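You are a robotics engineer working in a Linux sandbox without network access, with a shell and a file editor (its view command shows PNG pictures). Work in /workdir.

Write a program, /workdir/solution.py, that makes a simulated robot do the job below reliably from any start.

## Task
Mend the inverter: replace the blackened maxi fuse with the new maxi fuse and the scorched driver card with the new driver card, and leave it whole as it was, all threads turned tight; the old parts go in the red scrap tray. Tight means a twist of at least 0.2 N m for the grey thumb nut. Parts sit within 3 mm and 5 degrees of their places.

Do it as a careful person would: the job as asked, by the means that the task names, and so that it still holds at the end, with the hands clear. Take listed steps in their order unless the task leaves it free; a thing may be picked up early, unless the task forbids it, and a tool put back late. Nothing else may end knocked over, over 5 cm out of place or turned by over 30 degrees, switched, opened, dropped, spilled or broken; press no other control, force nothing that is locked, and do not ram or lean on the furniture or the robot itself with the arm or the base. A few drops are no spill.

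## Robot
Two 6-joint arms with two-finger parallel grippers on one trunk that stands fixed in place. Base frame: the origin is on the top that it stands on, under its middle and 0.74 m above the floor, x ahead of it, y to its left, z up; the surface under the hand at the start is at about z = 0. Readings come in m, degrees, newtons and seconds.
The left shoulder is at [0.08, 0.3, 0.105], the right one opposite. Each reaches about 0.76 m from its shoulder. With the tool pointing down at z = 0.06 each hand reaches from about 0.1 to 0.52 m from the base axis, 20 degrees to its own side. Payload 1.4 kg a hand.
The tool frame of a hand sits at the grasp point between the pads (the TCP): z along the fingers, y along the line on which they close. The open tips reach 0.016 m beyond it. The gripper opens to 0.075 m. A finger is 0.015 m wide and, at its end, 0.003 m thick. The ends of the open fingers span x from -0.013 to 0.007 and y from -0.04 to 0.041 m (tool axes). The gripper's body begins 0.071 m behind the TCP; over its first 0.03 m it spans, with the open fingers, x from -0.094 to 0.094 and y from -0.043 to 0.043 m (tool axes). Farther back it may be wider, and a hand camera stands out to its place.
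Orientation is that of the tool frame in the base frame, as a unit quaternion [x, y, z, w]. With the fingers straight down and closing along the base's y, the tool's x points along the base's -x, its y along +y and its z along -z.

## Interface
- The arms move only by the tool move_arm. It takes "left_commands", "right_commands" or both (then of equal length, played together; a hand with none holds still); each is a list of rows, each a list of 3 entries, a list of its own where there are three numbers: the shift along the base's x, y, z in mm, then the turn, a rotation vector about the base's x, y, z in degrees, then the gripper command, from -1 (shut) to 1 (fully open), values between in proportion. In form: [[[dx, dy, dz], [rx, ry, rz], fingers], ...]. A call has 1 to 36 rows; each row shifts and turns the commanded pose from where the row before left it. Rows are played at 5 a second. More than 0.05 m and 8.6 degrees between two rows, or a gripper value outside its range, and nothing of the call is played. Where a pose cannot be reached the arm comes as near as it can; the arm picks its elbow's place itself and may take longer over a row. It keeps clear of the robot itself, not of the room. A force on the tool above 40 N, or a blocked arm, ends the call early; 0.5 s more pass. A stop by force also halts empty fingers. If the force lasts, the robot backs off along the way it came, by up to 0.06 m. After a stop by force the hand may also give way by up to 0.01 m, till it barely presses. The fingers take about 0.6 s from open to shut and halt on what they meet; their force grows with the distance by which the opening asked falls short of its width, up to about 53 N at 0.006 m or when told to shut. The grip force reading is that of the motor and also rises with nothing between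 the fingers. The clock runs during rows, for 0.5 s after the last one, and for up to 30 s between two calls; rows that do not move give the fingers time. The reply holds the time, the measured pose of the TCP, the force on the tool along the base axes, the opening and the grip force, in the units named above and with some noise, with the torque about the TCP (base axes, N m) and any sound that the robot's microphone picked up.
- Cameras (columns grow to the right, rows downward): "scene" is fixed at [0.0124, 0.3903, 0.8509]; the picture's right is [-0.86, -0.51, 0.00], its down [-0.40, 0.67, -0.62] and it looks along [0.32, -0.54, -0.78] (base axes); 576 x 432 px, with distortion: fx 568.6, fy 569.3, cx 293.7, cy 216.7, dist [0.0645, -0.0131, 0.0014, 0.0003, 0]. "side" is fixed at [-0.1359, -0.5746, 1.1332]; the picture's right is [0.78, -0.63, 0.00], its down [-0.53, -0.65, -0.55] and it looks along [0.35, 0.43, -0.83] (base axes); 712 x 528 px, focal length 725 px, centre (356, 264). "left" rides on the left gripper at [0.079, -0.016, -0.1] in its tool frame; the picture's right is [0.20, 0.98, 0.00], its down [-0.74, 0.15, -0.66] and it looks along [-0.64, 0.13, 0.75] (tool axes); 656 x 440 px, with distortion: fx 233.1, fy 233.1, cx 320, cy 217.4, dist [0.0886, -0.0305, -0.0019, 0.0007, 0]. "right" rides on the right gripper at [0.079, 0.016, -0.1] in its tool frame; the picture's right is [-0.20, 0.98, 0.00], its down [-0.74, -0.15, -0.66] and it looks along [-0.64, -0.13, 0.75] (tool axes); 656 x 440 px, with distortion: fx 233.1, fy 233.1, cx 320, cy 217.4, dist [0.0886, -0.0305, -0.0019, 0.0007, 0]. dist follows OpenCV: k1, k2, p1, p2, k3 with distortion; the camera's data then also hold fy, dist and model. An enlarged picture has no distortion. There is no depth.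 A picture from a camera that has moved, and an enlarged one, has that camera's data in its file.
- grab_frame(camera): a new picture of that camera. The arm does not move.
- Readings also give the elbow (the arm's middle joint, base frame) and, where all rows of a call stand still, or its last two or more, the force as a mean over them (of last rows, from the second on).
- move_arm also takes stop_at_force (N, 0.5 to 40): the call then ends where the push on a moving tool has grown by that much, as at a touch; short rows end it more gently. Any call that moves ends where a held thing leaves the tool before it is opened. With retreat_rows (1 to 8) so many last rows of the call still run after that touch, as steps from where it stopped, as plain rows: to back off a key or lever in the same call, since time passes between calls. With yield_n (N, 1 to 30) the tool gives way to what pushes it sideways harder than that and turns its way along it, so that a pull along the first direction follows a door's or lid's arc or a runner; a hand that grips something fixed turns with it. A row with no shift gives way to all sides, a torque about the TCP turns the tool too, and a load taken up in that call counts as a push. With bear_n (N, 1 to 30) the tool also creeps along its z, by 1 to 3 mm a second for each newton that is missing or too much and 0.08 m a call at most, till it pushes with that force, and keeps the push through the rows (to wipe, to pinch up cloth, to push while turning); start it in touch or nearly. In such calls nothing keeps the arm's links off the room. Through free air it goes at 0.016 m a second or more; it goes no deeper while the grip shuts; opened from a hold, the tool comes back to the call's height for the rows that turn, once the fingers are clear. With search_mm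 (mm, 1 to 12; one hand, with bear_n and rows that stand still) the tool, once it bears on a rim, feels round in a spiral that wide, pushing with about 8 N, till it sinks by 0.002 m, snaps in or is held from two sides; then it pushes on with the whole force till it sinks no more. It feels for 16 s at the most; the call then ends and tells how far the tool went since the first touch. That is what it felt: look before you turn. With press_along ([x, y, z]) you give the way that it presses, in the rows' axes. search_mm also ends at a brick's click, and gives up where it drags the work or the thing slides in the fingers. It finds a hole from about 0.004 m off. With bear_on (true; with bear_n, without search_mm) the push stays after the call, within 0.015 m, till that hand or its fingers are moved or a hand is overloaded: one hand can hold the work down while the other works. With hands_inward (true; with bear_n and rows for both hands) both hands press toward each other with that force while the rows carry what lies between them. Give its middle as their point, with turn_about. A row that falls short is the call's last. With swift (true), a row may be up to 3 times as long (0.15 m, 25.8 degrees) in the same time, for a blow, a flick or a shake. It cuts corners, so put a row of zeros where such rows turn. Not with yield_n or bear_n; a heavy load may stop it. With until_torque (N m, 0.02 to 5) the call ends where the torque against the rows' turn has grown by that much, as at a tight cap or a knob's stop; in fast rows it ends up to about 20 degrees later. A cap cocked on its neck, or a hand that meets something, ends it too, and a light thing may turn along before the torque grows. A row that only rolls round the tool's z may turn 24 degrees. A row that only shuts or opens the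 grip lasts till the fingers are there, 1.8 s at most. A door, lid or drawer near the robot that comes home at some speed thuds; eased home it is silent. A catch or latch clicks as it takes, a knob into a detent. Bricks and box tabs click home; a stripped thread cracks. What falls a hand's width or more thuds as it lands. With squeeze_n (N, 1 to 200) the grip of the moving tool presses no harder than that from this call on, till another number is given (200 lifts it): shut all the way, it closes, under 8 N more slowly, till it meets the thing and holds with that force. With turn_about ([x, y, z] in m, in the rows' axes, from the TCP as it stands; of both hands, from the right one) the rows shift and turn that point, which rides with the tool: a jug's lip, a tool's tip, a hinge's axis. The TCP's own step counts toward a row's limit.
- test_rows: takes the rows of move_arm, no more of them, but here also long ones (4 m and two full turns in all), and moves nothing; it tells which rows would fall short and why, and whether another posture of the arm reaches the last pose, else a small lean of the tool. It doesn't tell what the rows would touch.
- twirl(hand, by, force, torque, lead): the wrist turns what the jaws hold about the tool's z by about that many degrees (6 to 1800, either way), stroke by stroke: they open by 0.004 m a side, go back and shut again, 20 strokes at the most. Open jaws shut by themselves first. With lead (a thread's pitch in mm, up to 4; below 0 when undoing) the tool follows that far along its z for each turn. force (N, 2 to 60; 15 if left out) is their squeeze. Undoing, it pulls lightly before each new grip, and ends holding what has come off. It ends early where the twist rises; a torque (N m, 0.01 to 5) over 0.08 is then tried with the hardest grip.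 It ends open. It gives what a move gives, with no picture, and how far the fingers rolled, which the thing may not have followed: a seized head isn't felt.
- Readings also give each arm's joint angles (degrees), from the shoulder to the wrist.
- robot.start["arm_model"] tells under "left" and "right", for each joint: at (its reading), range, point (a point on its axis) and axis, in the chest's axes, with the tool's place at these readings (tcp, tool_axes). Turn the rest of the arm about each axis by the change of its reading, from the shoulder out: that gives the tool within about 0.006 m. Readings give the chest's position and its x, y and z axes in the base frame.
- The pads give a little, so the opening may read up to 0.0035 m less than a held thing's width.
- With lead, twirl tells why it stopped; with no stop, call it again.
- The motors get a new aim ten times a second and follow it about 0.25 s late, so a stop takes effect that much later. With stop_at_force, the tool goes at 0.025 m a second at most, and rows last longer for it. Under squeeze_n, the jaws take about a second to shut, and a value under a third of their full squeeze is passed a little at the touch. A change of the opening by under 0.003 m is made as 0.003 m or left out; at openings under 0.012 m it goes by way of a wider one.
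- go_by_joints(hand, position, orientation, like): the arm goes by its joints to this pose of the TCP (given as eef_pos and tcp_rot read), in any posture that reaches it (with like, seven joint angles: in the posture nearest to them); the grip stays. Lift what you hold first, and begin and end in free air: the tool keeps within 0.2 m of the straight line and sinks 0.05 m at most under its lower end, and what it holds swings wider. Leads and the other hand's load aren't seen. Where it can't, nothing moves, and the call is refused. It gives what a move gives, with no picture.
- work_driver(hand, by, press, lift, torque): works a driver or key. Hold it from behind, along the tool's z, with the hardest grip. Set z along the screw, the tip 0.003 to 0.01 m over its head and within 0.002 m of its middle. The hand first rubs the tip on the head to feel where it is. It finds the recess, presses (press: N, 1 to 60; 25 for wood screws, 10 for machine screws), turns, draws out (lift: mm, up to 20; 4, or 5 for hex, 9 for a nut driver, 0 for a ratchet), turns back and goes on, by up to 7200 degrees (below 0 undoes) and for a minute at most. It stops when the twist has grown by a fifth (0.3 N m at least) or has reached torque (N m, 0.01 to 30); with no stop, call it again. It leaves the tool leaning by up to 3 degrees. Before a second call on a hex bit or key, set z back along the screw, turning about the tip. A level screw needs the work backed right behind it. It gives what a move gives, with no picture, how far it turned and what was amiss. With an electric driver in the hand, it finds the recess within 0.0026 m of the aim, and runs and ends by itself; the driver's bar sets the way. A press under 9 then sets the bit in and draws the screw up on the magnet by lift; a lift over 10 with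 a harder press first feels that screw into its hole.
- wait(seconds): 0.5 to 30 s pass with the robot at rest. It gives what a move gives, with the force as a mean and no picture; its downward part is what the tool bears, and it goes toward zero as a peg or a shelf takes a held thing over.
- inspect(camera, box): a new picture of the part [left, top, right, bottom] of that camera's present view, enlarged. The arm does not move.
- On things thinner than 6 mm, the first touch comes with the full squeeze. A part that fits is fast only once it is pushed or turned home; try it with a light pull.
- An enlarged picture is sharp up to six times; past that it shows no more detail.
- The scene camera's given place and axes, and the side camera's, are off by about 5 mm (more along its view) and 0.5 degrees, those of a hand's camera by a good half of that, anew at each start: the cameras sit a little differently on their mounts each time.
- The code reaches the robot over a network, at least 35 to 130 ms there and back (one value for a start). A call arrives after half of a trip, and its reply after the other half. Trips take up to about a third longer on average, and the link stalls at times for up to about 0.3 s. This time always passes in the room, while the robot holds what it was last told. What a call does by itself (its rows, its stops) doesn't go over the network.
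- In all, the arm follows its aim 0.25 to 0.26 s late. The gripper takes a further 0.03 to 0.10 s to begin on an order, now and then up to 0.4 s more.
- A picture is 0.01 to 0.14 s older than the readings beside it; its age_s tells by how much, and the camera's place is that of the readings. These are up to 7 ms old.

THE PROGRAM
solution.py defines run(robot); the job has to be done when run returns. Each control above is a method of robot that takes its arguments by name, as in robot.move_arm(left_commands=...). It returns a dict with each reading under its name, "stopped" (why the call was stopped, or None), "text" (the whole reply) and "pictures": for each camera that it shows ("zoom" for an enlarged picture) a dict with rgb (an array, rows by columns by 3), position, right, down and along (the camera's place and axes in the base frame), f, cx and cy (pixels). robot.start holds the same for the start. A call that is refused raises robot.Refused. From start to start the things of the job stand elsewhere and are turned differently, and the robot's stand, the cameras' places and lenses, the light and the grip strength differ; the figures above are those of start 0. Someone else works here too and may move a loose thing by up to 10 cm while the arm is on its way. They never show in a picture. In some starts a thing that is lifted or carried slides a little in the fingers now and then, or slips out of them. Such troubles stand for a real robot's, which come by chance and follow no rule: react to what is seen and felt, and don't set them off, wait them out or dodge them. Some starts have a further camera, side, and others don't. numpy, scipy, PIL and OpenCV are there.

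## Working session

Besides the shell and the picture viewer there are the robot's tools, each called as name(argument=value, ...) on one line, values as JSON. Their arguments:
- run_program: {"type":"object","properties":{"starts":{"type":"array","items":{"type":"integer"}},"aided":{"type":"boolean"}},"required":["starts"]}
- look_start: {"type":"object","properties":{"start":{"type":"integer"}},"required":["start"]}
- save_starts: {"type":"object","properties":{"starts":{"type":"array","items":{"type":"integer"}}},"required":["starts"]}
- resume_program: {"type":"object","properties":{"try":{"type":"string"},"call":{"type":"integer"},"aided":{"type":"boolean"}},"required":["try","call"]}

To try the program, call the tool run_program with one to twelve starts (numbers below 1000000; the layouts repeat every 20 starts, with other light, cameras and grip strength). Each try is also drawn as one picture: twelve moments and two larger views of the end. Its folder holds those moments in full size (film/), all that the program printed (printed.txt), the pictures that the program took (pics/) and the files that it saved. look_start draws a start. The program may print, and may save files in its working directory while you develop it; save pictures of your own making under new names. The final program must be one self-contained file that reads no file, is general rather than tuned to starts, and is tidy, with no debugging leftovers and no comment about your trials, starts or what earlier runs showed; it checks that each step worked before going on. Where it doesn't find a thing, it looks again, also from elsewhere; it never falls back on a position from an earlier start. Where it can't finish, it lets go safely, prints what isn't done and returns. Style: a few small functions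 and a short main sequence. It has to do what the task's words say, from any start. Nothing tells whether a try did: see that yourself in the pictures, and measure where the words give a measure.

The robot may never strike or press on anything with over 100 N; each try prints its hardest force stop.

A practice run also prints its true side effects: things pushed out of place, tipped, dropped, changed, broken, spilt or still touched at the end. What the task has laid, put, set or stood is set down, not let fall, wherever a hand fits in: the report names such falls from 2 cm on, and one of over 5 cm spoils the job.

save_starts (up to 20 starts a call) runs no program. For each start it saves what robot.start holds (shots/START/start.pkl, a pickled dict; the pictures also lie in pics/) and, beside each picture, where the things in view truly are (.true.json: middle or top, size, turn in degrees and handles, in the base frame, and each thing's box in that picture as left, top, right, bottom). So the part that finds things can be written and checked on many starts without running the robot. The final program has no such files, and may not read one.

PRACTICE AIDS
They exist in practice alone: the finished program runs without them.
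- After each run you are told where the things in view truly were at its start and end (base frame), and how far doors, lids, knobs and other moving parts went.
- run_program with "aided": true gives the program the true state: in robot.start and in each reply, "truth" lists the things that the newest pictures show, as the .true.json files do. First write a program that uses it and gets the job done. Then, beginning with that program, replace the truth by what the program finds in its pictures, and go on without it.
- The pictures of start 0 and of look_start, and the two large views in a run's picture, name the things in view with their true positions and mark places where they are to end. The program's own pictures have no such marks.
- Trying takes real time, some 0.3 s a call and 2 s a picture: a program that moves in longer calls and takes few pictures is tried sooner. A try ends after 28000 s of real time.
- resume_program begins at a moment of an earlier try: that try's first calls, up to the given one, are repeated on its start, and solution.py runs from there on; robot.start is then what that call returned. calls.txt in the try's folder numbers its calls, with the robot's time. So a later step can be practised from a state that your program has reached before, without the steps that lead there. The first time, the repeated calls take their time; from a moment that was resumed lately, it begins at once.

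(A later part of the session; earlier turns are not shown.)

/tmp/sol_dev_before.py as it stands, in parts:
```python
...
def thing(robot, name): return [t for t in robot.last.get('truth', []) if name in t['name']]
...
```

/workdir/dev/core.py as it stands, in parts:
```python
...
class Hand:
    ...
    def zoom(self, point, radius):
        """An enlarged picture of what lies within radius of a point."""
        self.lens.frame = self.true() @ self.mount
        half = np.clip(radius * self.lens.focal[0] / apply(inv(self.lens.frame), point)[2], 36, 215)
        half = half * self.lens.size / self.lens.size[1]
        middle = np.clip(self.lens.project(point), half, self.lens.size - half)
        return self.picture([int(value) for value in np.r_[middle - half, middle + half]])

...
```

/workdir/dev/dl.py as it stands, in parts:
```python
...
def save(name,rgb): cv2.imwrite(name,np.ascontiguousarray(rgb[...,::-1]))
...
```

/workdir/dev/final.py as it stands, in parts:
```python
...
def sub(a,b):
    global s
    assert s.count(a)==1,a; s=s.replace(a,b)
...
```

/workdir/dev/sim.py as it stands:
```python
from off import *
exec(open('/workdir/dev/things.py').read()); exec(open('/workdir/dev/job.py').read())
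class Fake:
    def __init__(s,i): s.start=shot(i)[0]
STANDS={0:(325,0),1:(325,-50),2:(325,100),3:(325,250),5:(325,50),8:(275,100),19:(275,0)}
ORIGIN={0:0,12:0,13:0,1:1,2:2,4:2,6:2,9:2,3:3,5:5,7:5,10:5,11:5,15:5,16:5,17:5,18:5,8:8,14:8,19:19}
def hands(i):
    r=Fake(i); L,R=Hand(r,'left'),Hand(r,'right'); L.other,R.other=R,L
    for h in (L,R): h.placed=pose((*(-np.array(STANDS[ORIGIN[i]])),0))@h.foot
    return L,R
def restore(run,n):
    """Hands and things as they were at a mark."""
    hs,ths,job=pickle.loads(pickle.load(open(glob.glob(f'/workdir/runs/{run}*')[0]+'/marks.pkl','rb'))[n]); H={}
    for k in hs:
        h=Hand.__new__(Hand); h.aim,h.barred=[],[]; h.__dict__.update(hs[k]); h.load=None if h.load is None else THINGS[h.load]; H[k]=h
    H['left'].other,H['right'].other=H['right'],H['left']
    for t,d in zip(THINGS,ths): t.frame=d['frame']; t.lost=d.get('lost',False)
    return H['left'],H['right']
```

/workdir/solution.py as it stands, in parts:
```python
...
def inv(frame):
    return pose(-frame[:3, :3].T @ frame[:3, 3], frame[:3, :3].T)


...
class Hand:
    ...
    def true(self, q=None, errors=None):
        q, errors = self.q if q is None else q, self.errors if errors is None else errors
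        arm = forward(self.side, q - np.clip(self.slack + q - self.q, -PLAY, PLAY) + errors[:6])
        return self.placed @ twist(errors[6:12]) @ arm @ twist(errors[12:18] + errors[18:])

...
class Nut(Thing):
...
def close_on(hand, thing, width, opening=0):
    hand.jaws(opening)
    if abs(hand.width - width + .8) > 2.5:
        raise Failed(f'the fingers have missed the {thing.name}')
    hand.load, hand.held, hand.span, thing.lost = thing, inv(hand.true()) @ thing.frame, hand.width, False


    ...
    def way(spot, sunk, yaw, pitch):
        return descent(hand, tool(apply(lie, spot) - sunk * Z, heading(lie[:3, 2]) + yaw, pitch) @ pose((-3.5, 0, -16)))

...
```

View /tmp/m226.png

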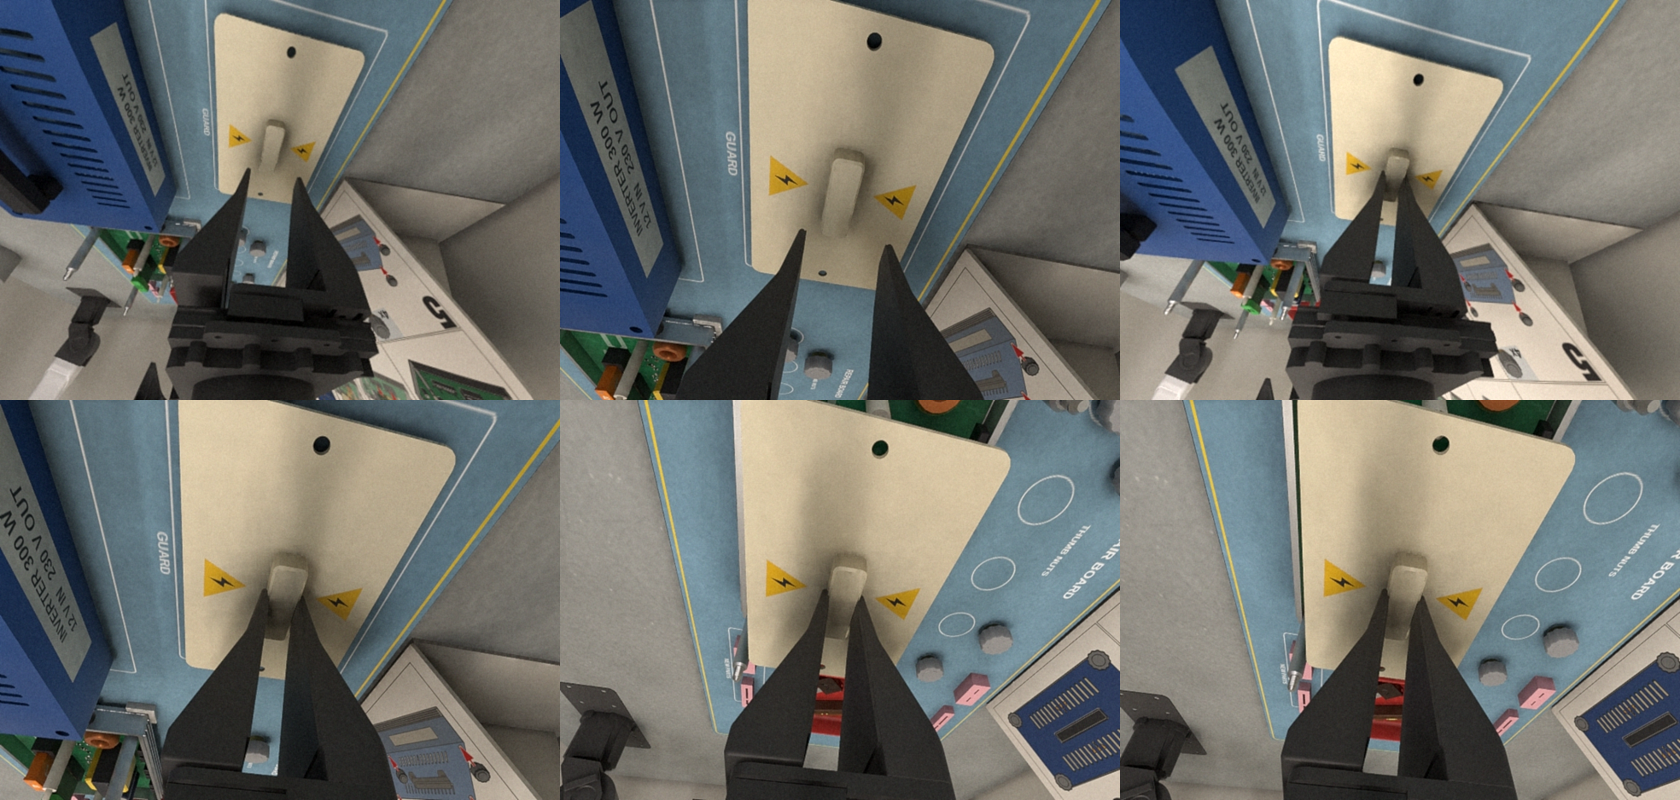

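```bash
cd /workdir; sed -n 1400,1930p solution.py
```

```text
                frame = shifted(frame, np.r_[(top - apply(frame, nut.middle))[:2], ground(top) - nut.lowest(frame)])
                grip = frame @ inv(hand.held)
                if hand.shape(grip, 46)[:, 2].min() > ground(top):
                    cost = norm(top - (118, nut.seat[1, 3], 25)) / 25 + abs(turned) / 15 + slant(frame) / 2
                    options.append((cost, 46, [grip], frame))
    return hand.choose(options, around, 12)[-1]


def round_nut(hand, top, yaw):
    """Bring the open fingers round a nut that is on its stud."""
    hand.opening(58)
    hand.travel(on_knob(top + 40 * Z, hand.bearing(top)))
    hand.locate()
    for height, end in ((40, 2 * hand.bearing(top) - yaw), (24, yaw)):
        hand.swing(on_knob(top + height * Z, end))
        hand.locate()
    come_down(hand, on_knob(top, yaw), 24)
    hand.settle(on_knob(top, yaw), 1.8, 2.5)


def wind_back(hand, top, yaw):
    """Take the fingers round a nut to a new heading, wide open and a little raised so that they catch on nothing."""
    hand.jaws(58)
    now = hand.bearing(top) + wrap(heading(hand.true()[:3, 1]) - 90 - hand.bearing(top))
    hand.follow(stroke(hand, top + 4 * Z, now, yaw), swift=True)
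    if norm(hand.place - on_knob(top, yaw)[:3, 3]) > 18:
        raise Failed('a finger has caught on a nut')
    hand.settle(on_knob(top, yaw), 1.8, 2.5)


def grip_knob(hand, nut, opening):
    hand.jaws(opening)
    if not 24 < hand.width < 28:
        nut.lost = True
        raise Failed('the fingers have missed a nut')


def unscrew(hand, nut):
    """Turn a nut off its stud, and keep hold of it."""
    top = np.r_[nut.seat[:2, 3], min(nut.frame[2, 3], 103.5)]
    first, last = headings(hand, top)
    round_nut(hand, top, first)
    for _ in range(20):
        grip_knob(hand, nut, 21)
        top[2] = min(top[2] + (last - first) / 360, 103.5)
        hand.follow(stroke(hand, top, first, last), swift=True)
        nut.frame = pose(top)
        if top[2] > 102 and comes_free(hand):
            nut.frame = hand.true() @ inv(on_knob(0 * Z, 0))
            close_on(hand, nut, 25.8, 20)
            hand.rise(SAFE)
            return
        wind_back(hand, top, first)
    raise Failed('a nut does not come off')


def take_off(hands, nut):
    hand = nearest(hands, nut.seat[:3, 3])
    find(hand, nut)
    if nut.over_seat and not hand.load:
        unscrew(hand, nut)
    pick_up(hand, nut, by_knob, ready_to_turn, nut_place)
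    set_down(hand, nut_place(hand, hand))


def start_thread(hand, nut):
    """Put the held nut on its stud and turn it till the thread holds it."""
    top = nut.seat[:3, 3] + 7 * Z
    first, last = headings(hand, top)
    hand.held = inv(hand.true()) @ pose(nut.frame[:3, 3], (hand.true() @ inv(on_knob(0 * Z, 0)))[:3, :3])
    for offset in TRIES:
        carry(hand, pose(top, turn(Z * hand.bearing(top))), 20)
        grip = shifted(on_knob(0 * Z, 0), -(on_knob(0 * Z, 0) @ hand.held)[:3, 3])
        above = pose(top + offset + 8 * Z, turn(Z * last)) @ grip
        hand.swing(shifted(above, 6 * Z))
        hand.locate()
        hand.glide(above, 4)
        hand.settle(above, .6, 1)
        hand.glide(shifted(above, -9 * Z), 2)
        hand.push(-4 * Z)
        hand.follow(stroke(hand, top + offset, last, first, grip), -4 * Z)
        hand.let_up()
        if not comes_free(hand):
            hand.load, nut.frame = None, pose(top - Z)
            return
    set_down(hand, nut_place(hand, hand))
    nut.lost = nut.upset = True
    raise Failed('a nut does not take its thread')


def nip_up(hand, nut, top, yaw):
    """Turn a nut on by small steps, with the hardest grip; whether it is tight."""
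    grip_knob(hand, nut, 20)
    twists = []
    for step in range(10):
        hand.follow(stroke(hand, top, yaw - 2.5 * step, yaw - 2.5 * (step + 1)))
        twists.append(hand.torque[2])
        if step > 2 and not .2 < twists[-1] < .62:
            break
    hand.let_up()
    hand.jaws(44)
    return max(twists) > .44 and twists[-1] > .28


def tighten(hand, nut):
    """Run a nut down with a grip that slips once it seats, and then turn it tight."""
    top, seats = np.r_[nut.seat[:2, 3], nut.frame[2, 3]], False
    first, last = headings(hand, top)
    if hand.place[2] > top[2] + 20:
        round_nut(hand, top, last)
    else:
        wind_back(hand, top, last)
    for _ in range(24):
        if seats and nip_up(hand, nut, top, last):
            hand.rise(SAFE)
            return
        grip_knob(hand, nut, 23)
        top[2] = max(top[2] - (last - first) / 360, nut.seat[2, 3])
        hand.follow(stroke(hand, top, last - 10 * seats, first), swift=True)
        nut.frame, seats = pose(top), hand.torque[2] > .17 or top[2] == nut.seat[2, 3]
        wind_back(hand, top, last)
    raise Failed('a nut does not come tight')


def screw_on(hands, nut):
    hand = nearest(hands, nut.seat[:3, 3])
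    if hand.load or nut.lost or not nut.over_seat:
        find(hand, nut)
        if nut.over_seat:
            take(hand, nut, by_knob)
        else:
            pick_up(hand, nut, by_knob, ready_to_turn, nut_place)
        if not nut.over_seat or comes_free(hand):
            start_thread(hand, nut)
        release(hand, 19)
    tighten(hand, nut)
    if nut.frame[2, 3] > nut.seat[2, 3] + 2:
        unscrew(hand, nut)
        raise Failed('a nut has jammed before it was down')

# ---------------------------------------------------------------- the cover and the guard


def by_handle(hand, thing):
    """Ways to grip the cover or the guard so that it reaches its parking place; the cheapest reach its seat too."""
    width, depth = (16, 0) if thing is COVER else (13.5, 7.5)
    for yaw, pitch in itertools.product((-90, 90), range(-20, 41, 5)):
        grip, cost = tool(Z * depth, yaw, pitch), abs(pitch - 12) / 10
        frames = descent(hand, thing.frame @ grip) + descent(hand, pose(PARKING[thing]) @ grip)
        high = shifted(thing.seat, 68 * Z) @ grip
        lean = norm(untwist(inv(high) @ hand.eased(high)))
        yield cost + lean / 2, width + 20, frames + [thing.seat @ grip, hand.eased(high)], width
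        yield cost + 12, width + 20, frames, width


def above(hand, frame, height):
    """The tool's pose that has the middle of the load's underside at a height over where it is at a pose."""
    target, underside = hand.eased(shifted(frame, Z * height) @ inv(hand.held)), 2 * hand.load.middle
    return shifted(target, apply(frame, underside) + Z * height - apply(target @ hand.held, underside))


def lift(hand, thing):
    if hand.load is not thing:
        take(hand, thing, by_handle)
        hand.locate()
        see(hand, thing, [2, 2, 2, 1, 1, 1], 2)
        hand.glide(above(hand, thing.frame, 68 if thing is COVER else 45), 5)


def lift_off(hand, thing):
    lift(hand, thing)
    set_down(hand, pose(PARKING[thing]))


def put_back(hand, thing):
    lift(hand, thing)
    if hand.room(thing.seat @ inv(hand.held)) < 0:
        lift_off(hand, thing)
        lift(hand, thing)
    height = 66 if thing is COVER else 22
    carry(hand, thing.seat, height)
    hand.settle(above(hand, thing.seat, height), 1, .7)
    for offset in TRIES:
        hand.glide(shifted(thing.seat, Z * 13) @ inv(hand.held), 5)
        hand.locate()
        see(hand, thing, [2, 2, 2, 1, 1, 1], 2)
        target = shifted(thing.seat, offset) @ inv(hand.held)
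        hand.settle(shifted(target, Z * 13), .5, .5)
        hand.glide(shifted(target, -2 * Z), 2)
        hand.push(-5 * Z)
        if thing.frame[2, 3] < thing.seat[2, 3] + 2.5:
            hand.let_up()
            release(hand)
            hand.rise(SAFE + 10)
            return
    raise Failed(f'the {thing.name} does not go on')

# ---------------------------------------------------------------- the old parts


def upright(hand, pitch):
    """The tool's pose on the faces of a standing part, in the part's frame."""
    return tool(-6 * Z, 90 * hand.side, pitch) @ pose(-8 * Z)


def from_own_side(hand, grip, opening):
    """Bring the open fingers round something in the chassis, keeping to the hand's own side of it."""
    hand.opening(opening)
    hand.travel(tool((grip[0, 3], grip[1, 3] - 70 * hand.side, SAFE), 90 * hand.side, 8))
    hand.locate()
    hand.glide(shifted(grip, Z * (SAFE - 15 - grip[2, 3])))
    hand.locate()
    come_down(hand, grip, 32)
    hand.settle(grip, 1.2, 2)


def hold_down(hand, keep_off):
    """Grip the stud on the hand's own side, and press the chassis against the board and its stops."""
    stud = np.array((-51, -86 * hand.side, 73))
    holds = [(abs(pitch - 45) / 10, 26, [tool(stud, 90 * hand.side, pitch) @ pose(-8 * Z)]) for pitch in range(25, 61, 5)]
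    opening, (grip,) = hand.choose(holds, obstacles(*PILLARS) + keep_off, 25)
    from_own_side(hand, grip, opening)
    hand.jaws(0)
    if not 2 < hand.width < 12:
        raise Failed('the fingers have missed the stud')


def pull_out(hand, part):
    """Pull a part from its socket while the other hand holds the chassis."""
    holder, opening, part.frame = hand.other, part.size[0] + 15, part.seat
    grip = part.seat @ upright(hand, 12 if part is OLD_FUSE else 40)
    way = Z + (apply(grip, -TOOL) - grip[:3, 3]) / norm(TOOL)
    way, links = way / way[2], hand.joints(grip)
    sprung = hand.true(links + hand.strain(links, 23 * way))
    withdraw(hand)
    hold_down(holder, hand.solids(grip, opening) + hand.solids(sprung, opening))
    from_own_side(hand, grip, opening)
    close_on(hand, part, part.size[0] - .4)
    holder.push(np.array((0, 17 * holder.side, -20)))
    for force in range(19, 36, 4):
        hand.push(force * way)
        if part.frame[2, 3] > part.seat[2, 3] + 12 and abs(hand.force[2]) < 10:
            break
    else:
        hand.relax()
        release(hand)
        part.frame = part.seat
    holder.relax()
    holder.jaws(26)
    hand.rise(105)
    holder.glide(holder.true() @ pose(-40 * Z))
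    withdraw(holder)
    if not hand.load:
        raise Failed(f'the {part.name} does not come out')


def tray_places(hand):
    """Ways to lay the load in the tray; the cheapest leave it lying low, beside what is there already."""
    part = hand.load
    for along, turned, pitch, lean in itertools.product((-26, 26), range(-90, 91, 30), (10, 30, 50), (0, -30, 30)):
        spot = apply(TRAY.frame, along * X)
        frame = hand.eased(tool((*spot[:2], 45), hand.bearing(spot) + turned, pitch) @ pose(rotation=turn(X * lean))) @ hand.held
        frame = shifted(frame, np.r_[(spot - apply(frame, part.middle))[:2], 12 - part.lowest(frame)])
        taken = any(norm((other.place - spot)[:2]) < 25 for other in (OLD_FUSE, OLD_CARD) if other is not part)
        grip = frame @ inv(hand.held)
        yield apply(frame, part.middle)[2] / 3 + abs(turned) / 90 + 5 * taken, hand.width + 18, descent(hand, grip), frame


def over_tray(hand):
    """Hover over the tray; whether it is still in its place."""
    TRAY.lost = TRAY.lost or not (hover(hand, TRAY.place) and see(hand, TRAY, [6, 6, 3, 1, 1, 6]))
    return not TRAY.lost


def discard(hand):
    part = hand.load
    if not over_tray(hand):
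        find(hand, TRAY)
    withdraw(hand.other)
    walls = [Solid(apply(TRAY.frame, block(*half, 0, -25) + side * np.array(middle)))
             for half, middle in (((3, 45), (63, 0, 0)), ((65, 3), (0, 43, 0))) for side in (-1, 1)]
    set_down(hand, hand.choose(tray_places(hand), obstacles(TRAY, OLD_FUSE, OLD_CARD) + walls)[-1])
    part.frame = part.laid((*part.place[:2], 12 + part.height), 0, part.tilts[0])
    part.lost = not over_tray(hand)
    picture = hand.zoom(TRAY.place, 85)
    floor = apply(TRAY.frame, np.stack(np.broadcast_arrays(np.arange(-58, 59)[:, None], np.arange(-38, 39), -12), -1))
    covered = sample(np.float32(~TRAY.colour(picture)), picture.project(floor))[norm(floor - part.place, axis=2) < 45].sum()
    if part.lost or covered < .35 * part.size[1] * part.size[2]:
        part.lost = True
        raise Failed(f'the {part.name} is not in the tray')


def scrap(hand, part):
    find(hand, TRAY)
    find(hand, part)
    if part.seated:
        pull_out(hand, part)
    if hand.load or hand.other.load or TRAY.distance(np.r_[part.place[:2], 20]) > -3:
        discard(take_somehow(hand, part, pinches))

# ---------------------------------------------------------------- the new parts


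def pinches(hand, part, lie=None):
    """Ways to pinch a lying part. The cheapest take its width and leave its top ahead and free, as it is handed over."""
    lie, width = part.frame if lie is None else lie, part.size[1]

    def way(spot, sunk, yaw, pitch):
        return descent(hand, tool(apply(lie, spot) - sunk * Z, heading(lie[:3, 2]) + yaw, pitch) @ pose((-3.5, 0, -16)))

    spots, length, sunk = ((17, 12, 6), 33.5, 3.5) if part in (FUSE, OLD_FUSE) else ((7,), 9, 1)
    for yaw, (rank, down), pitch in itertools.product((0, 180), enumerate(spots), (35, 26, 15, 0, -12, -22)):
        cost = (35 - pitch) / 15 if yaw == rank == 0 and pitch > 20 else 2 + abs(pitch) / 50
        frames = way(-down * Z, 3.5, yaw, pitch)
        for play in (14, 9):
            yield cost + rank / 2 + (14 - play) / 8, width + play, frames, width - .4
    for yaw, aside, pitch in itertools.product((90, -90, 70, -70, 110, -110), (-8.3, 8.3), (20, 0, -15, -30)):
        yield 4 + abs(abs(yaw) - 90) / 10 + abs(pitch) / 50, length + 14, way((0, aside, -length / 2), sunk, yaw, pitch), length


def by_faces(giver):
    """Grips on the faces of a pinched part, in the part's frame, each with its gap to the fingers that pinch it."""
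    part, pinching = giver.load, [Solid(points) for points in giver.fingers(giver.true())]
    for pitch, aside in itertools.product(range(12, 37, 6), (0, -1.5, -3)):
        grip = shifted(upright(giver.other, pitch), (0, (30 - pitch) / 5 + aside, 2.5))
        edges = np.vstack([Solid(points).wires(2)[:, :3] for points in giver.fingers(part.frame @ grip, part.size[0] + 18)])
        yield grip, pitch, min(solid.distance(edges).min() for solid in pinching)


def ready_to_pass(hand):
    """Whether the pinched part's top points ahead and leaves the other hand's fingers room."""
    if hand.load is FUSE and hand.held[2, 0] > 0:
        hand.held = hand.held @ pose(rotation=turn(Z * 180))
        hand.bring_load()
    return hand.held[0, 2] < -.75 and any(gap > 1.5 for *_, gap in by_faces(hand))


def part_place(hand, taker):
    """A pose to lay the held part down at, from which the taker can pinch it the right way."""
    part, options, good = hand.load, [], 0
    tilt = min(part.tilts + [-tilt for tilt in part.tilts], key=lambda tilt: abs(np.sin(np.radians(tilt)) + part.frame[2, 0]))
    for x, y in sorted(itertools.product(range(-110, 141, 25), range(-210, 181, 30)), key=norm):
        spot = apply(hand.base, (220 + x, y - 160, 0))
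        spot[2] = ground(spot) + part.height
        if good < 12 and abs(spot[0] + 122) > 35 and min(thing.distance(spot) for thing in obstacles(part, *ROOM)) > 38:
            for turned in range(-105, 106, 15):
                lie = part.laid(spot, taker.bearing(spot) + turned + 180 * (tilt < 0), tilt)
                frames = descent(hand, shifted(lie @ inv(hand.held), 3 * Z))
                if min(map(hand.room, frames)) > 3 and hand.clearance(frames[0], hand.width + 18, obstacles(part)) > 0:
                    merit = taker.best(itertools.islice(pinches(taker, part, lie), 0, 4, 2), obstacles(part), 6)[1]
                    good += merit > 4
                    cramped = max(0, 210 - norm((spot - taker.placed[:3, 3])[:2])) / 25
                    cost = norm([x, y]) / 100 + abs(turned) / 100 + cramped - max(merit, -3)
                    options.append((cost, hand.width + 18, frames, lie))
    return hand.choose(options, obstacles(part), 7)[-1]


def hand_over(giver, taker):
    """Pass a part from a pinch by its width to a grip by its faces."""
    part = giver.load
    pitch = 30 + np.degrees(np.arcsin(giver.held[2, 2]))
    meetings = [(out / 10, 50, [giver.eased(giver.base @ tool((175 + out, -50 - aside, 120), 100, pitch))])
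                for out, aside in ((0, 0), (25, 10), (50, 25), (70, 40))]
    giver.travel(giver.choose(meetings, obstacles(part), 15)[1][0])
    see(giver, part, [3, 1, 3, 1, 6, 1], 4)
    opening = part.size[0] + 18
    options = [(pitch / 12 - min(gap, 5), opening, [part.frame @ shifted(grip, back * Z) for back in (0, 60)], grip)
               for grip, pitch, gap in by_faces(giver)]
    grip = taker.choose(options, obstacles(part))[-1]
    taker.opening(opening)
    taker.travel(part.frame @ shifted(grip, 60 * Z), 170)
    for back, spread, tries in ((60, 10, 30), (26, 4, 10), (16, 2, 4), (0, 2, 4)):
        taker.glide(part.frame @ shifted(grip, back * Z), max(4, back / 4))
        if not see(taker, part, [spread] * 3 + [spread / 5] * 3, tries):
            raise Failed(f'the {part.name} is not seen in the other hand')
        if back < 20:
            taker.settle(part.frame @ shifted(grip, back * Z), 1, 1.5)
    close_on(taker, part, part.size[0] - .4)
    release(giver)
    giver.glide(giver.true() @ pose(-50 * Z))
    withdraw(giver)
    see(taker, part, [3, 4, 4, 4, 3, 3], 24)


def over_socket(hand, part, offset):
    """Bring the held part's tip onto the mouth of its socket."""
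    socket = SOCKETS[part]
    depth = socket.seat[2, 3] - part.lowest(part.seat)
    hand.glide(shifted(part.seat, Z * (depth + 7)) @ inv(hand.held), 5)
    socket.frame = socket.seat
    see(hand, socket, [2, 2, .4, .3, .3, 1], 0)
    hand.dip(shifted(socket.frame @ inv(socket.seat) @ part.seat, (*offset, depth - 1)) @ inv(hand.held), 7)


def press_in(hand, part):
    """Press the held part down, harder and harder while it sinks into its socket; whether it has snapped in."""
    for force in (6, 11, 16, 21, 26, 30):
        hand.push(-force * Z)
        snapped = 'snap' in hand.reply['text']
        if snapped or force > 6 and part.lowest(part.frame) > SOCKETS[part].frame[2, 3] - 2.5:
            break
    if snapped:
        hand.push(-20 * Z)
    hand.let_up()
    return snapped


def plug(hand, part):
    """Push the held part home in its socket, and try it with a light pull."""
    carry(hand, part.seat, 30)
    for offset in 2 * ((-.4, .6), (-.4, 1.6), (-.4, -.4), (-1.2, .8), (.4, .8)):
        over_socket(hand, part, offset)
        snapped = press_in(hand, part)
        see(hand, part, [2, 2, 2, 2, 1, 1])
        ray = apply(part.frame, -30 * Z) - (hand.true() @ hand.mount)[:3, 3]
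        sunk = SOCKETS[part].frame[2, 3] - part.lowest(part.frame)
        if abs(sunk) < 3 and not snapped:
            hand.held = inv(hand.true()) @ shifted(part.frame, ray * sunk / ray[2])
        elif not comes_free(hand):
            if not snapped:
                press_in(hand, part)
            release(hand, 10)
            part.frame = part.seat
            hand.rise(SAFE)
            return
    raise Failed(f'the {part.name} does not go in')


def fit_new(left, right, part):
    if left.load is not part or abs(left.held[1, 0]) < .8:
        pick_up(right, part, pinches, ready_to_pass, part_place)
        hand_over(right, left)
    plug(left, part)

# ---------------------------------------------------------------- the start


def get_ready(hands):
    """Find the board, and calibrate each hand's camera and joints on it."""
    board, count = better(*map(find_board, fixed_pictures(hands[0].robot)))
    if count < 80:
        raise Failed('the board is not to be seen')
    for hand in hands:
        hand.placed = inv(board) @ hand.foot
    for hand, y in zip(hands, (260, -470)):
        for x, yaw in ((-20, 0), (30, 30), (-50, -30), (60, -30)):
            hand.travel(tool((x, y, 135), yaw))
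            if hand.calibrate():
                break
        hand.opening(75)
        for x, yaw in ((0, 10), (40, 30), (60, -20)):
            hand.swing(tool((x, -240 * hand.side, 150), yaw * hand.side))
            hand.balance()
            if hand.locate():
                break
        else:
            raise Failed(f'the {hand.name} camera does not show the board')


def survey(hand):
    for thing in (TRAY, FUSE, CARD):
        find(hand, thing)


def recover(hand):
    """Bring a hand back into free air after a step has failed."""
    hand.relax()
    if not hand.load and hand.squeeze > 5:
        hand.jaws(hand.width + 14)
    hand.rise(SAFE)


def attempt(hands, step, *arguments):
    """Do a step, and again from where things stand if it fails; whether it worked."""
    for _ in range(8):
        try:
            step(*arguments)
            return True
        except Failed as trouble:
            print(f'Trouble: {trouble}.')
            for hand in sorted(hands, key=lambda hand: -hand.place[2]):
                with contextlib.suppress(Failed):
                    recover(hand)
    return False


def plan(left, right):
    for thing in (TRAY, FUSE, CARD):
        thing.frame, thing.lost = pose((-60, -220, -99)), True
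    return [('find the board', get_ready, (left, right)),
            ('look round', survey, right),
            *[('take a nut off', take_off, (left, right), nut) for nut in NUTS],
            ('take the cover off', lift_off, left, COVER),
            ('take the guard off', lift_off, left, GUARD),
            ('scrap the old fuse', scrap, left, OLD_FUSE),
            ('fit the new fuse', fit_new, left, right, FUSE),
            ('scrap the old card', scrap, right, OLD_CARD),
            ('fit the new card', fit_new, left, right, CARD),
            ('put the guard back', put_back, left, GUARD),
            ('put the cover back', put_back, left, COVER),
            *[('screw a nut on', screw_on, (left, right), nut) for nut in NUTS]]


def spare_places(hand):
    """Ways to lay the load, as it is held, on a free part of the table."""
    thing = hand.load
    for x, y, turned in itertools.product(range(-260, 170, 40), range(-440, 441, 40), (-90, 0, 90)):
        spot = np.array((x, y, 30.))
        frame = tool(spot, hand.bearing(spot) + turned, 15) @ hand.held
        frame = shifted(frame, Z * (ground(spot) - thing.lowest(frame)))
        if min(other.distance(apply(frame, thing.middle)) for other in obstacles(thing, *ROOM)) > norm(thing.size) / 2:
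            yield norm(spot - hand.place) / 100, hand.width + 18, descent(hand, frame @ inv(hand.held)), frame


def finish(hand):
    """Lay down what a hand still holds, and park it."""
    with contextlib.suppress(Failed):
        if hand.load:
            set_down(hand, hand.choose(spare_places(hand), obstacles(hand.load))[-1])
        withdraw(hand)


def run(robot):
    left, right = Hand(robot, 'left'), Hand(robot, 'right')
    left.other, right.other = right, left
    steps = plan(left, right)
    while steps and attempt((left, right), *steps[0][1:]):
        steps.pop(0)
    finish(left)
    finish(right)
    print('Not done: ' + ', '.join(step[0] for step in steps) + '.' if steps else 'The inverter is mended.')
```

```bash
cd /workdir; cat runs/049_start230/printed.txt; head -3 runs/049_start230/calls.txt | cut -c1-400; wc -l runs/049_start230/calls.txt; ls runs/049_start230; ls runs/049_start230/pics | grep png | awk -F_ '$1>380 && $1<700' | tr '\n' ' '
```

```text
Trouble: the fingers have missed the new fuse.
Trouble: the fingers have missed the new fuse.
Trouble: the fingers have missed the new fuse.
Trouble: the fingers have missed the new fuse.
Trouble: the fingers have missed the new fuse.
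The inverter is mended.
1 0.1 s grab_frame
2 0.5 s grab_frame
3 1.8 s move_arm
1426 runs/049_start230/calls.txt
calls.txt
film
film.png
pics
printed.txt
solution.py
475_right.png 476_zoom.png 486_left.png 487_zoom.png 494_left.png 495_zoom.png 500_left.png 501_zoom.png 510_left.png 511_zoom.png 522_left.png 523_zoom.png 528_left.png 529_zoom.png 537_right.png 540_right.png 553_left.png 555_left.png 581_left.png 582_zoom.png 585_left.png 586_zoom.png 599_left.png 600_zoom.png 601_zoom.png 607_right.png 608_zoom.png 618_right.png 619_zoom.png 623_right.png 624_zoom.png 640_right.png 641_zoom.png 646_right.png 647_zoom.png 665_right.png 666_zoom.png 670_right.png 671_zoom.png 682_right.png 683_zoom.png 687_right.png 688_zoom.png 
```

```bash
cd /workdir; ls runs/049_start230/pics | grep png | awk -F_ '$1>=600 && $1<860' | tr '\n' ' '; python3 - <<'E'
from PIL import Image, ImageDraw
import glob,os
fs=sorted(f for f in glob.glob('runs/049_start230/pics/*zoom.png') if 607<int(os.path.basename(f).split('_')[0])<800)[:16]
M=Image.new('RGB',(1920,1320))
for i,f in enumerate(fs):
    im=Image.open(f).convert('RGB').resize((480,330)); ImageDraw.Draw(im).text((5,5),os.path.basename(f),fill='yellow'); M.paste(im,((i%4)*480,(i//4)*330))
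M.save('/tmp/m230.png')
E
```

```text
600_zoom.png 601_zoom.png 607_right.png 608_zoom.png 618_right.png 619_zoom.png 623_right.png 624_zoom.png 640_right.png 641_zoom.png 646_right.png 647_zoom.png 665_right.png 666_zoom.png 670_right.png 671_zoom.png 682_right.png 683_zoom.png 687_right.png 688_zoom.png 704_right.png 705_zoom.png 709_right.png 710_zoom.png 720_right.png 721_zoom.png 729_right.png 730_zoom.png 746_zoom.png 751_zoom.png 753_zoom.png 755_zoom.png 764_zoom.png 778_zoom.png 782_left.png 783_zoom.png 785_zoom.png 802_zoom.png 808_left.png 810_left.png 821_right.png 823_right.png 838_right.png 839_zoom.png 843_right.png 844_zoom.png 850_right.png 851_zoom.png 852_zoom.png 855_right.png 856_zoom.png 
```

View /tmp/m230.png

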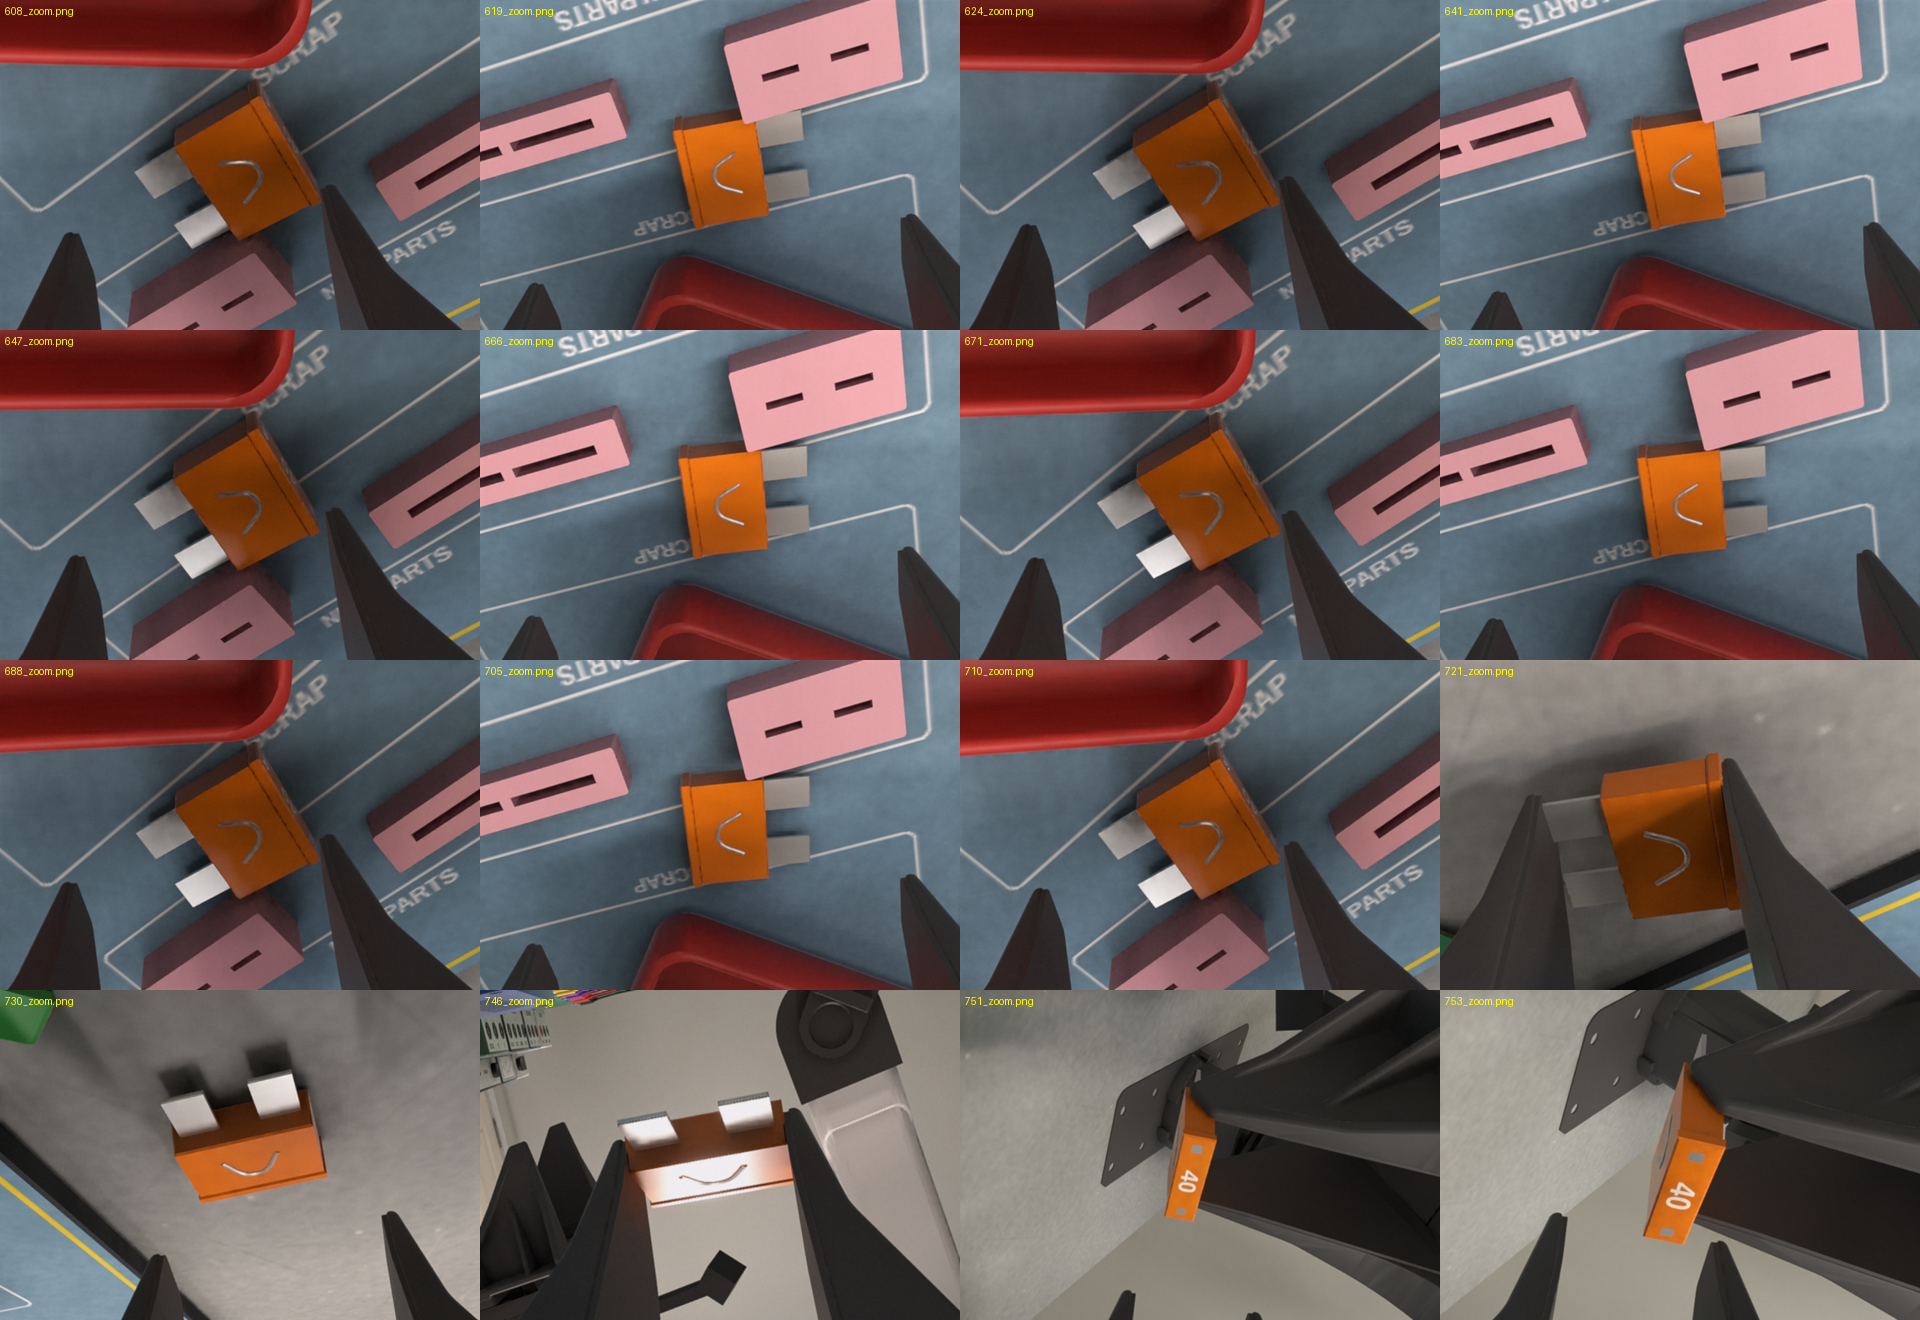

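```bash
cd /workdir; export PYTHONPATH=$PYTHONPATH:/workdir/dev; cat dev/ed.py | head -30; python3 - <<'E'
from ed import *
sub(J, """        yield 4 + abs(abs(yaw) - 90) / 10 + abs(pitch) / 50, length + 14, way((0, aside, -length / 2), sunk, yaw, pitch), length
""", """        frames, skew = way((0, aside, -length / 2), sunk, yaw, pitch), abs(abs(yaw) - 90)
        yield 4 + skew / 10 + abs(pitch) / 50, length + 14, frames, length + skew / 15
""")
sub(J, """    hand.load, hand.held, hand.span, thing.lost = thing, inv(hand.true()) @ thing.frame, hand.width, False
""", """    hand.load, hand.held, thing.lost = thing, inv(hand.true()) @ thing.frame, False
    hand.span = min(hand.width, width - .8)
""")
E
python3 dev/final.py; python3 dev/lint.py solution.py 1; python3 dev/fake.py 3 | tail -5; diff solution.py final_049.txt
```

```text
C,T,J='/workdir/dev/core.py','/workdir/dev/things.py','/workdir/dev/job.py'
def sub(f,a,b,n=1):
    s=open(f).read(); assert s.count(a)>=1,(f,a); assert n==0 or s.count(a)==n,(f,a,s.count(a)); open(f,'w').write(s.replace(a,b))
def func(f,name,new):
    """Replace a top-level function."""
    import re
    s=open(f).read(); m=re.search(r'^def %s\(.*?(?=\n\n\n|\n\n# ---|\Z)'%name,s,re.S|re.M); assert m,name
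    open(f,'w').write(s[:m.start()]+new.strip('\n')+s[m.end():])
1932 lines; longest 130 ; over 130: 0
unused ['run']
unused local seen_at {'eye', 'spread'}
get_ready True 8 1.0s | survey True 33 3.5s | take_off True 59 1.3s | take_off True 57 1.0s | take_off True 57 1.1s | take_off True 56 1.0s | lift_off True 12 0.4s | lift_off True 12 0.3s | scrap True 26 0.9s | fit_new True 44 2.6s | scrap True 24 0.7s | fit_new True 43 3.2s | put_back True 15 0.3s | put_back True 16 0.3s | screw_on True 77 1.0s | screw_on True 77 1.0s | screw_on True 77 0.9s | screw_on True 77 1.1s | The inverter is mended.
1207,1208c1207
<     hand.load, hand.held, thing.lost = thing, inv(hand.true()) @ thing.frame, False
<     hand.span = min(hand.width, width - .8)
---
>     hand.load, hand.held, hand.span, thing.lost = thing, inv(hand.true()) @ thing.frame, hand.width, False
1718,1719c1717
<         frames, skew = way((0, aside, -length / 2), sunk, yaw, pitch), abs(abs(yaw) - 90)
<         yield 4 + skew / 10 + abs(pitch) / 50, length + 14, frames, length + skew / 15
---
>         yield 4 + abs(abs(yaw) - 90) / 10 + abs(pitch) / 50, length + 14, way((0, aside, -length / 2), sunk, yaw, pitch), length
```

```bash
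cd /workdir; cp solution.py final_050.txt
```

```text
(no output)
```

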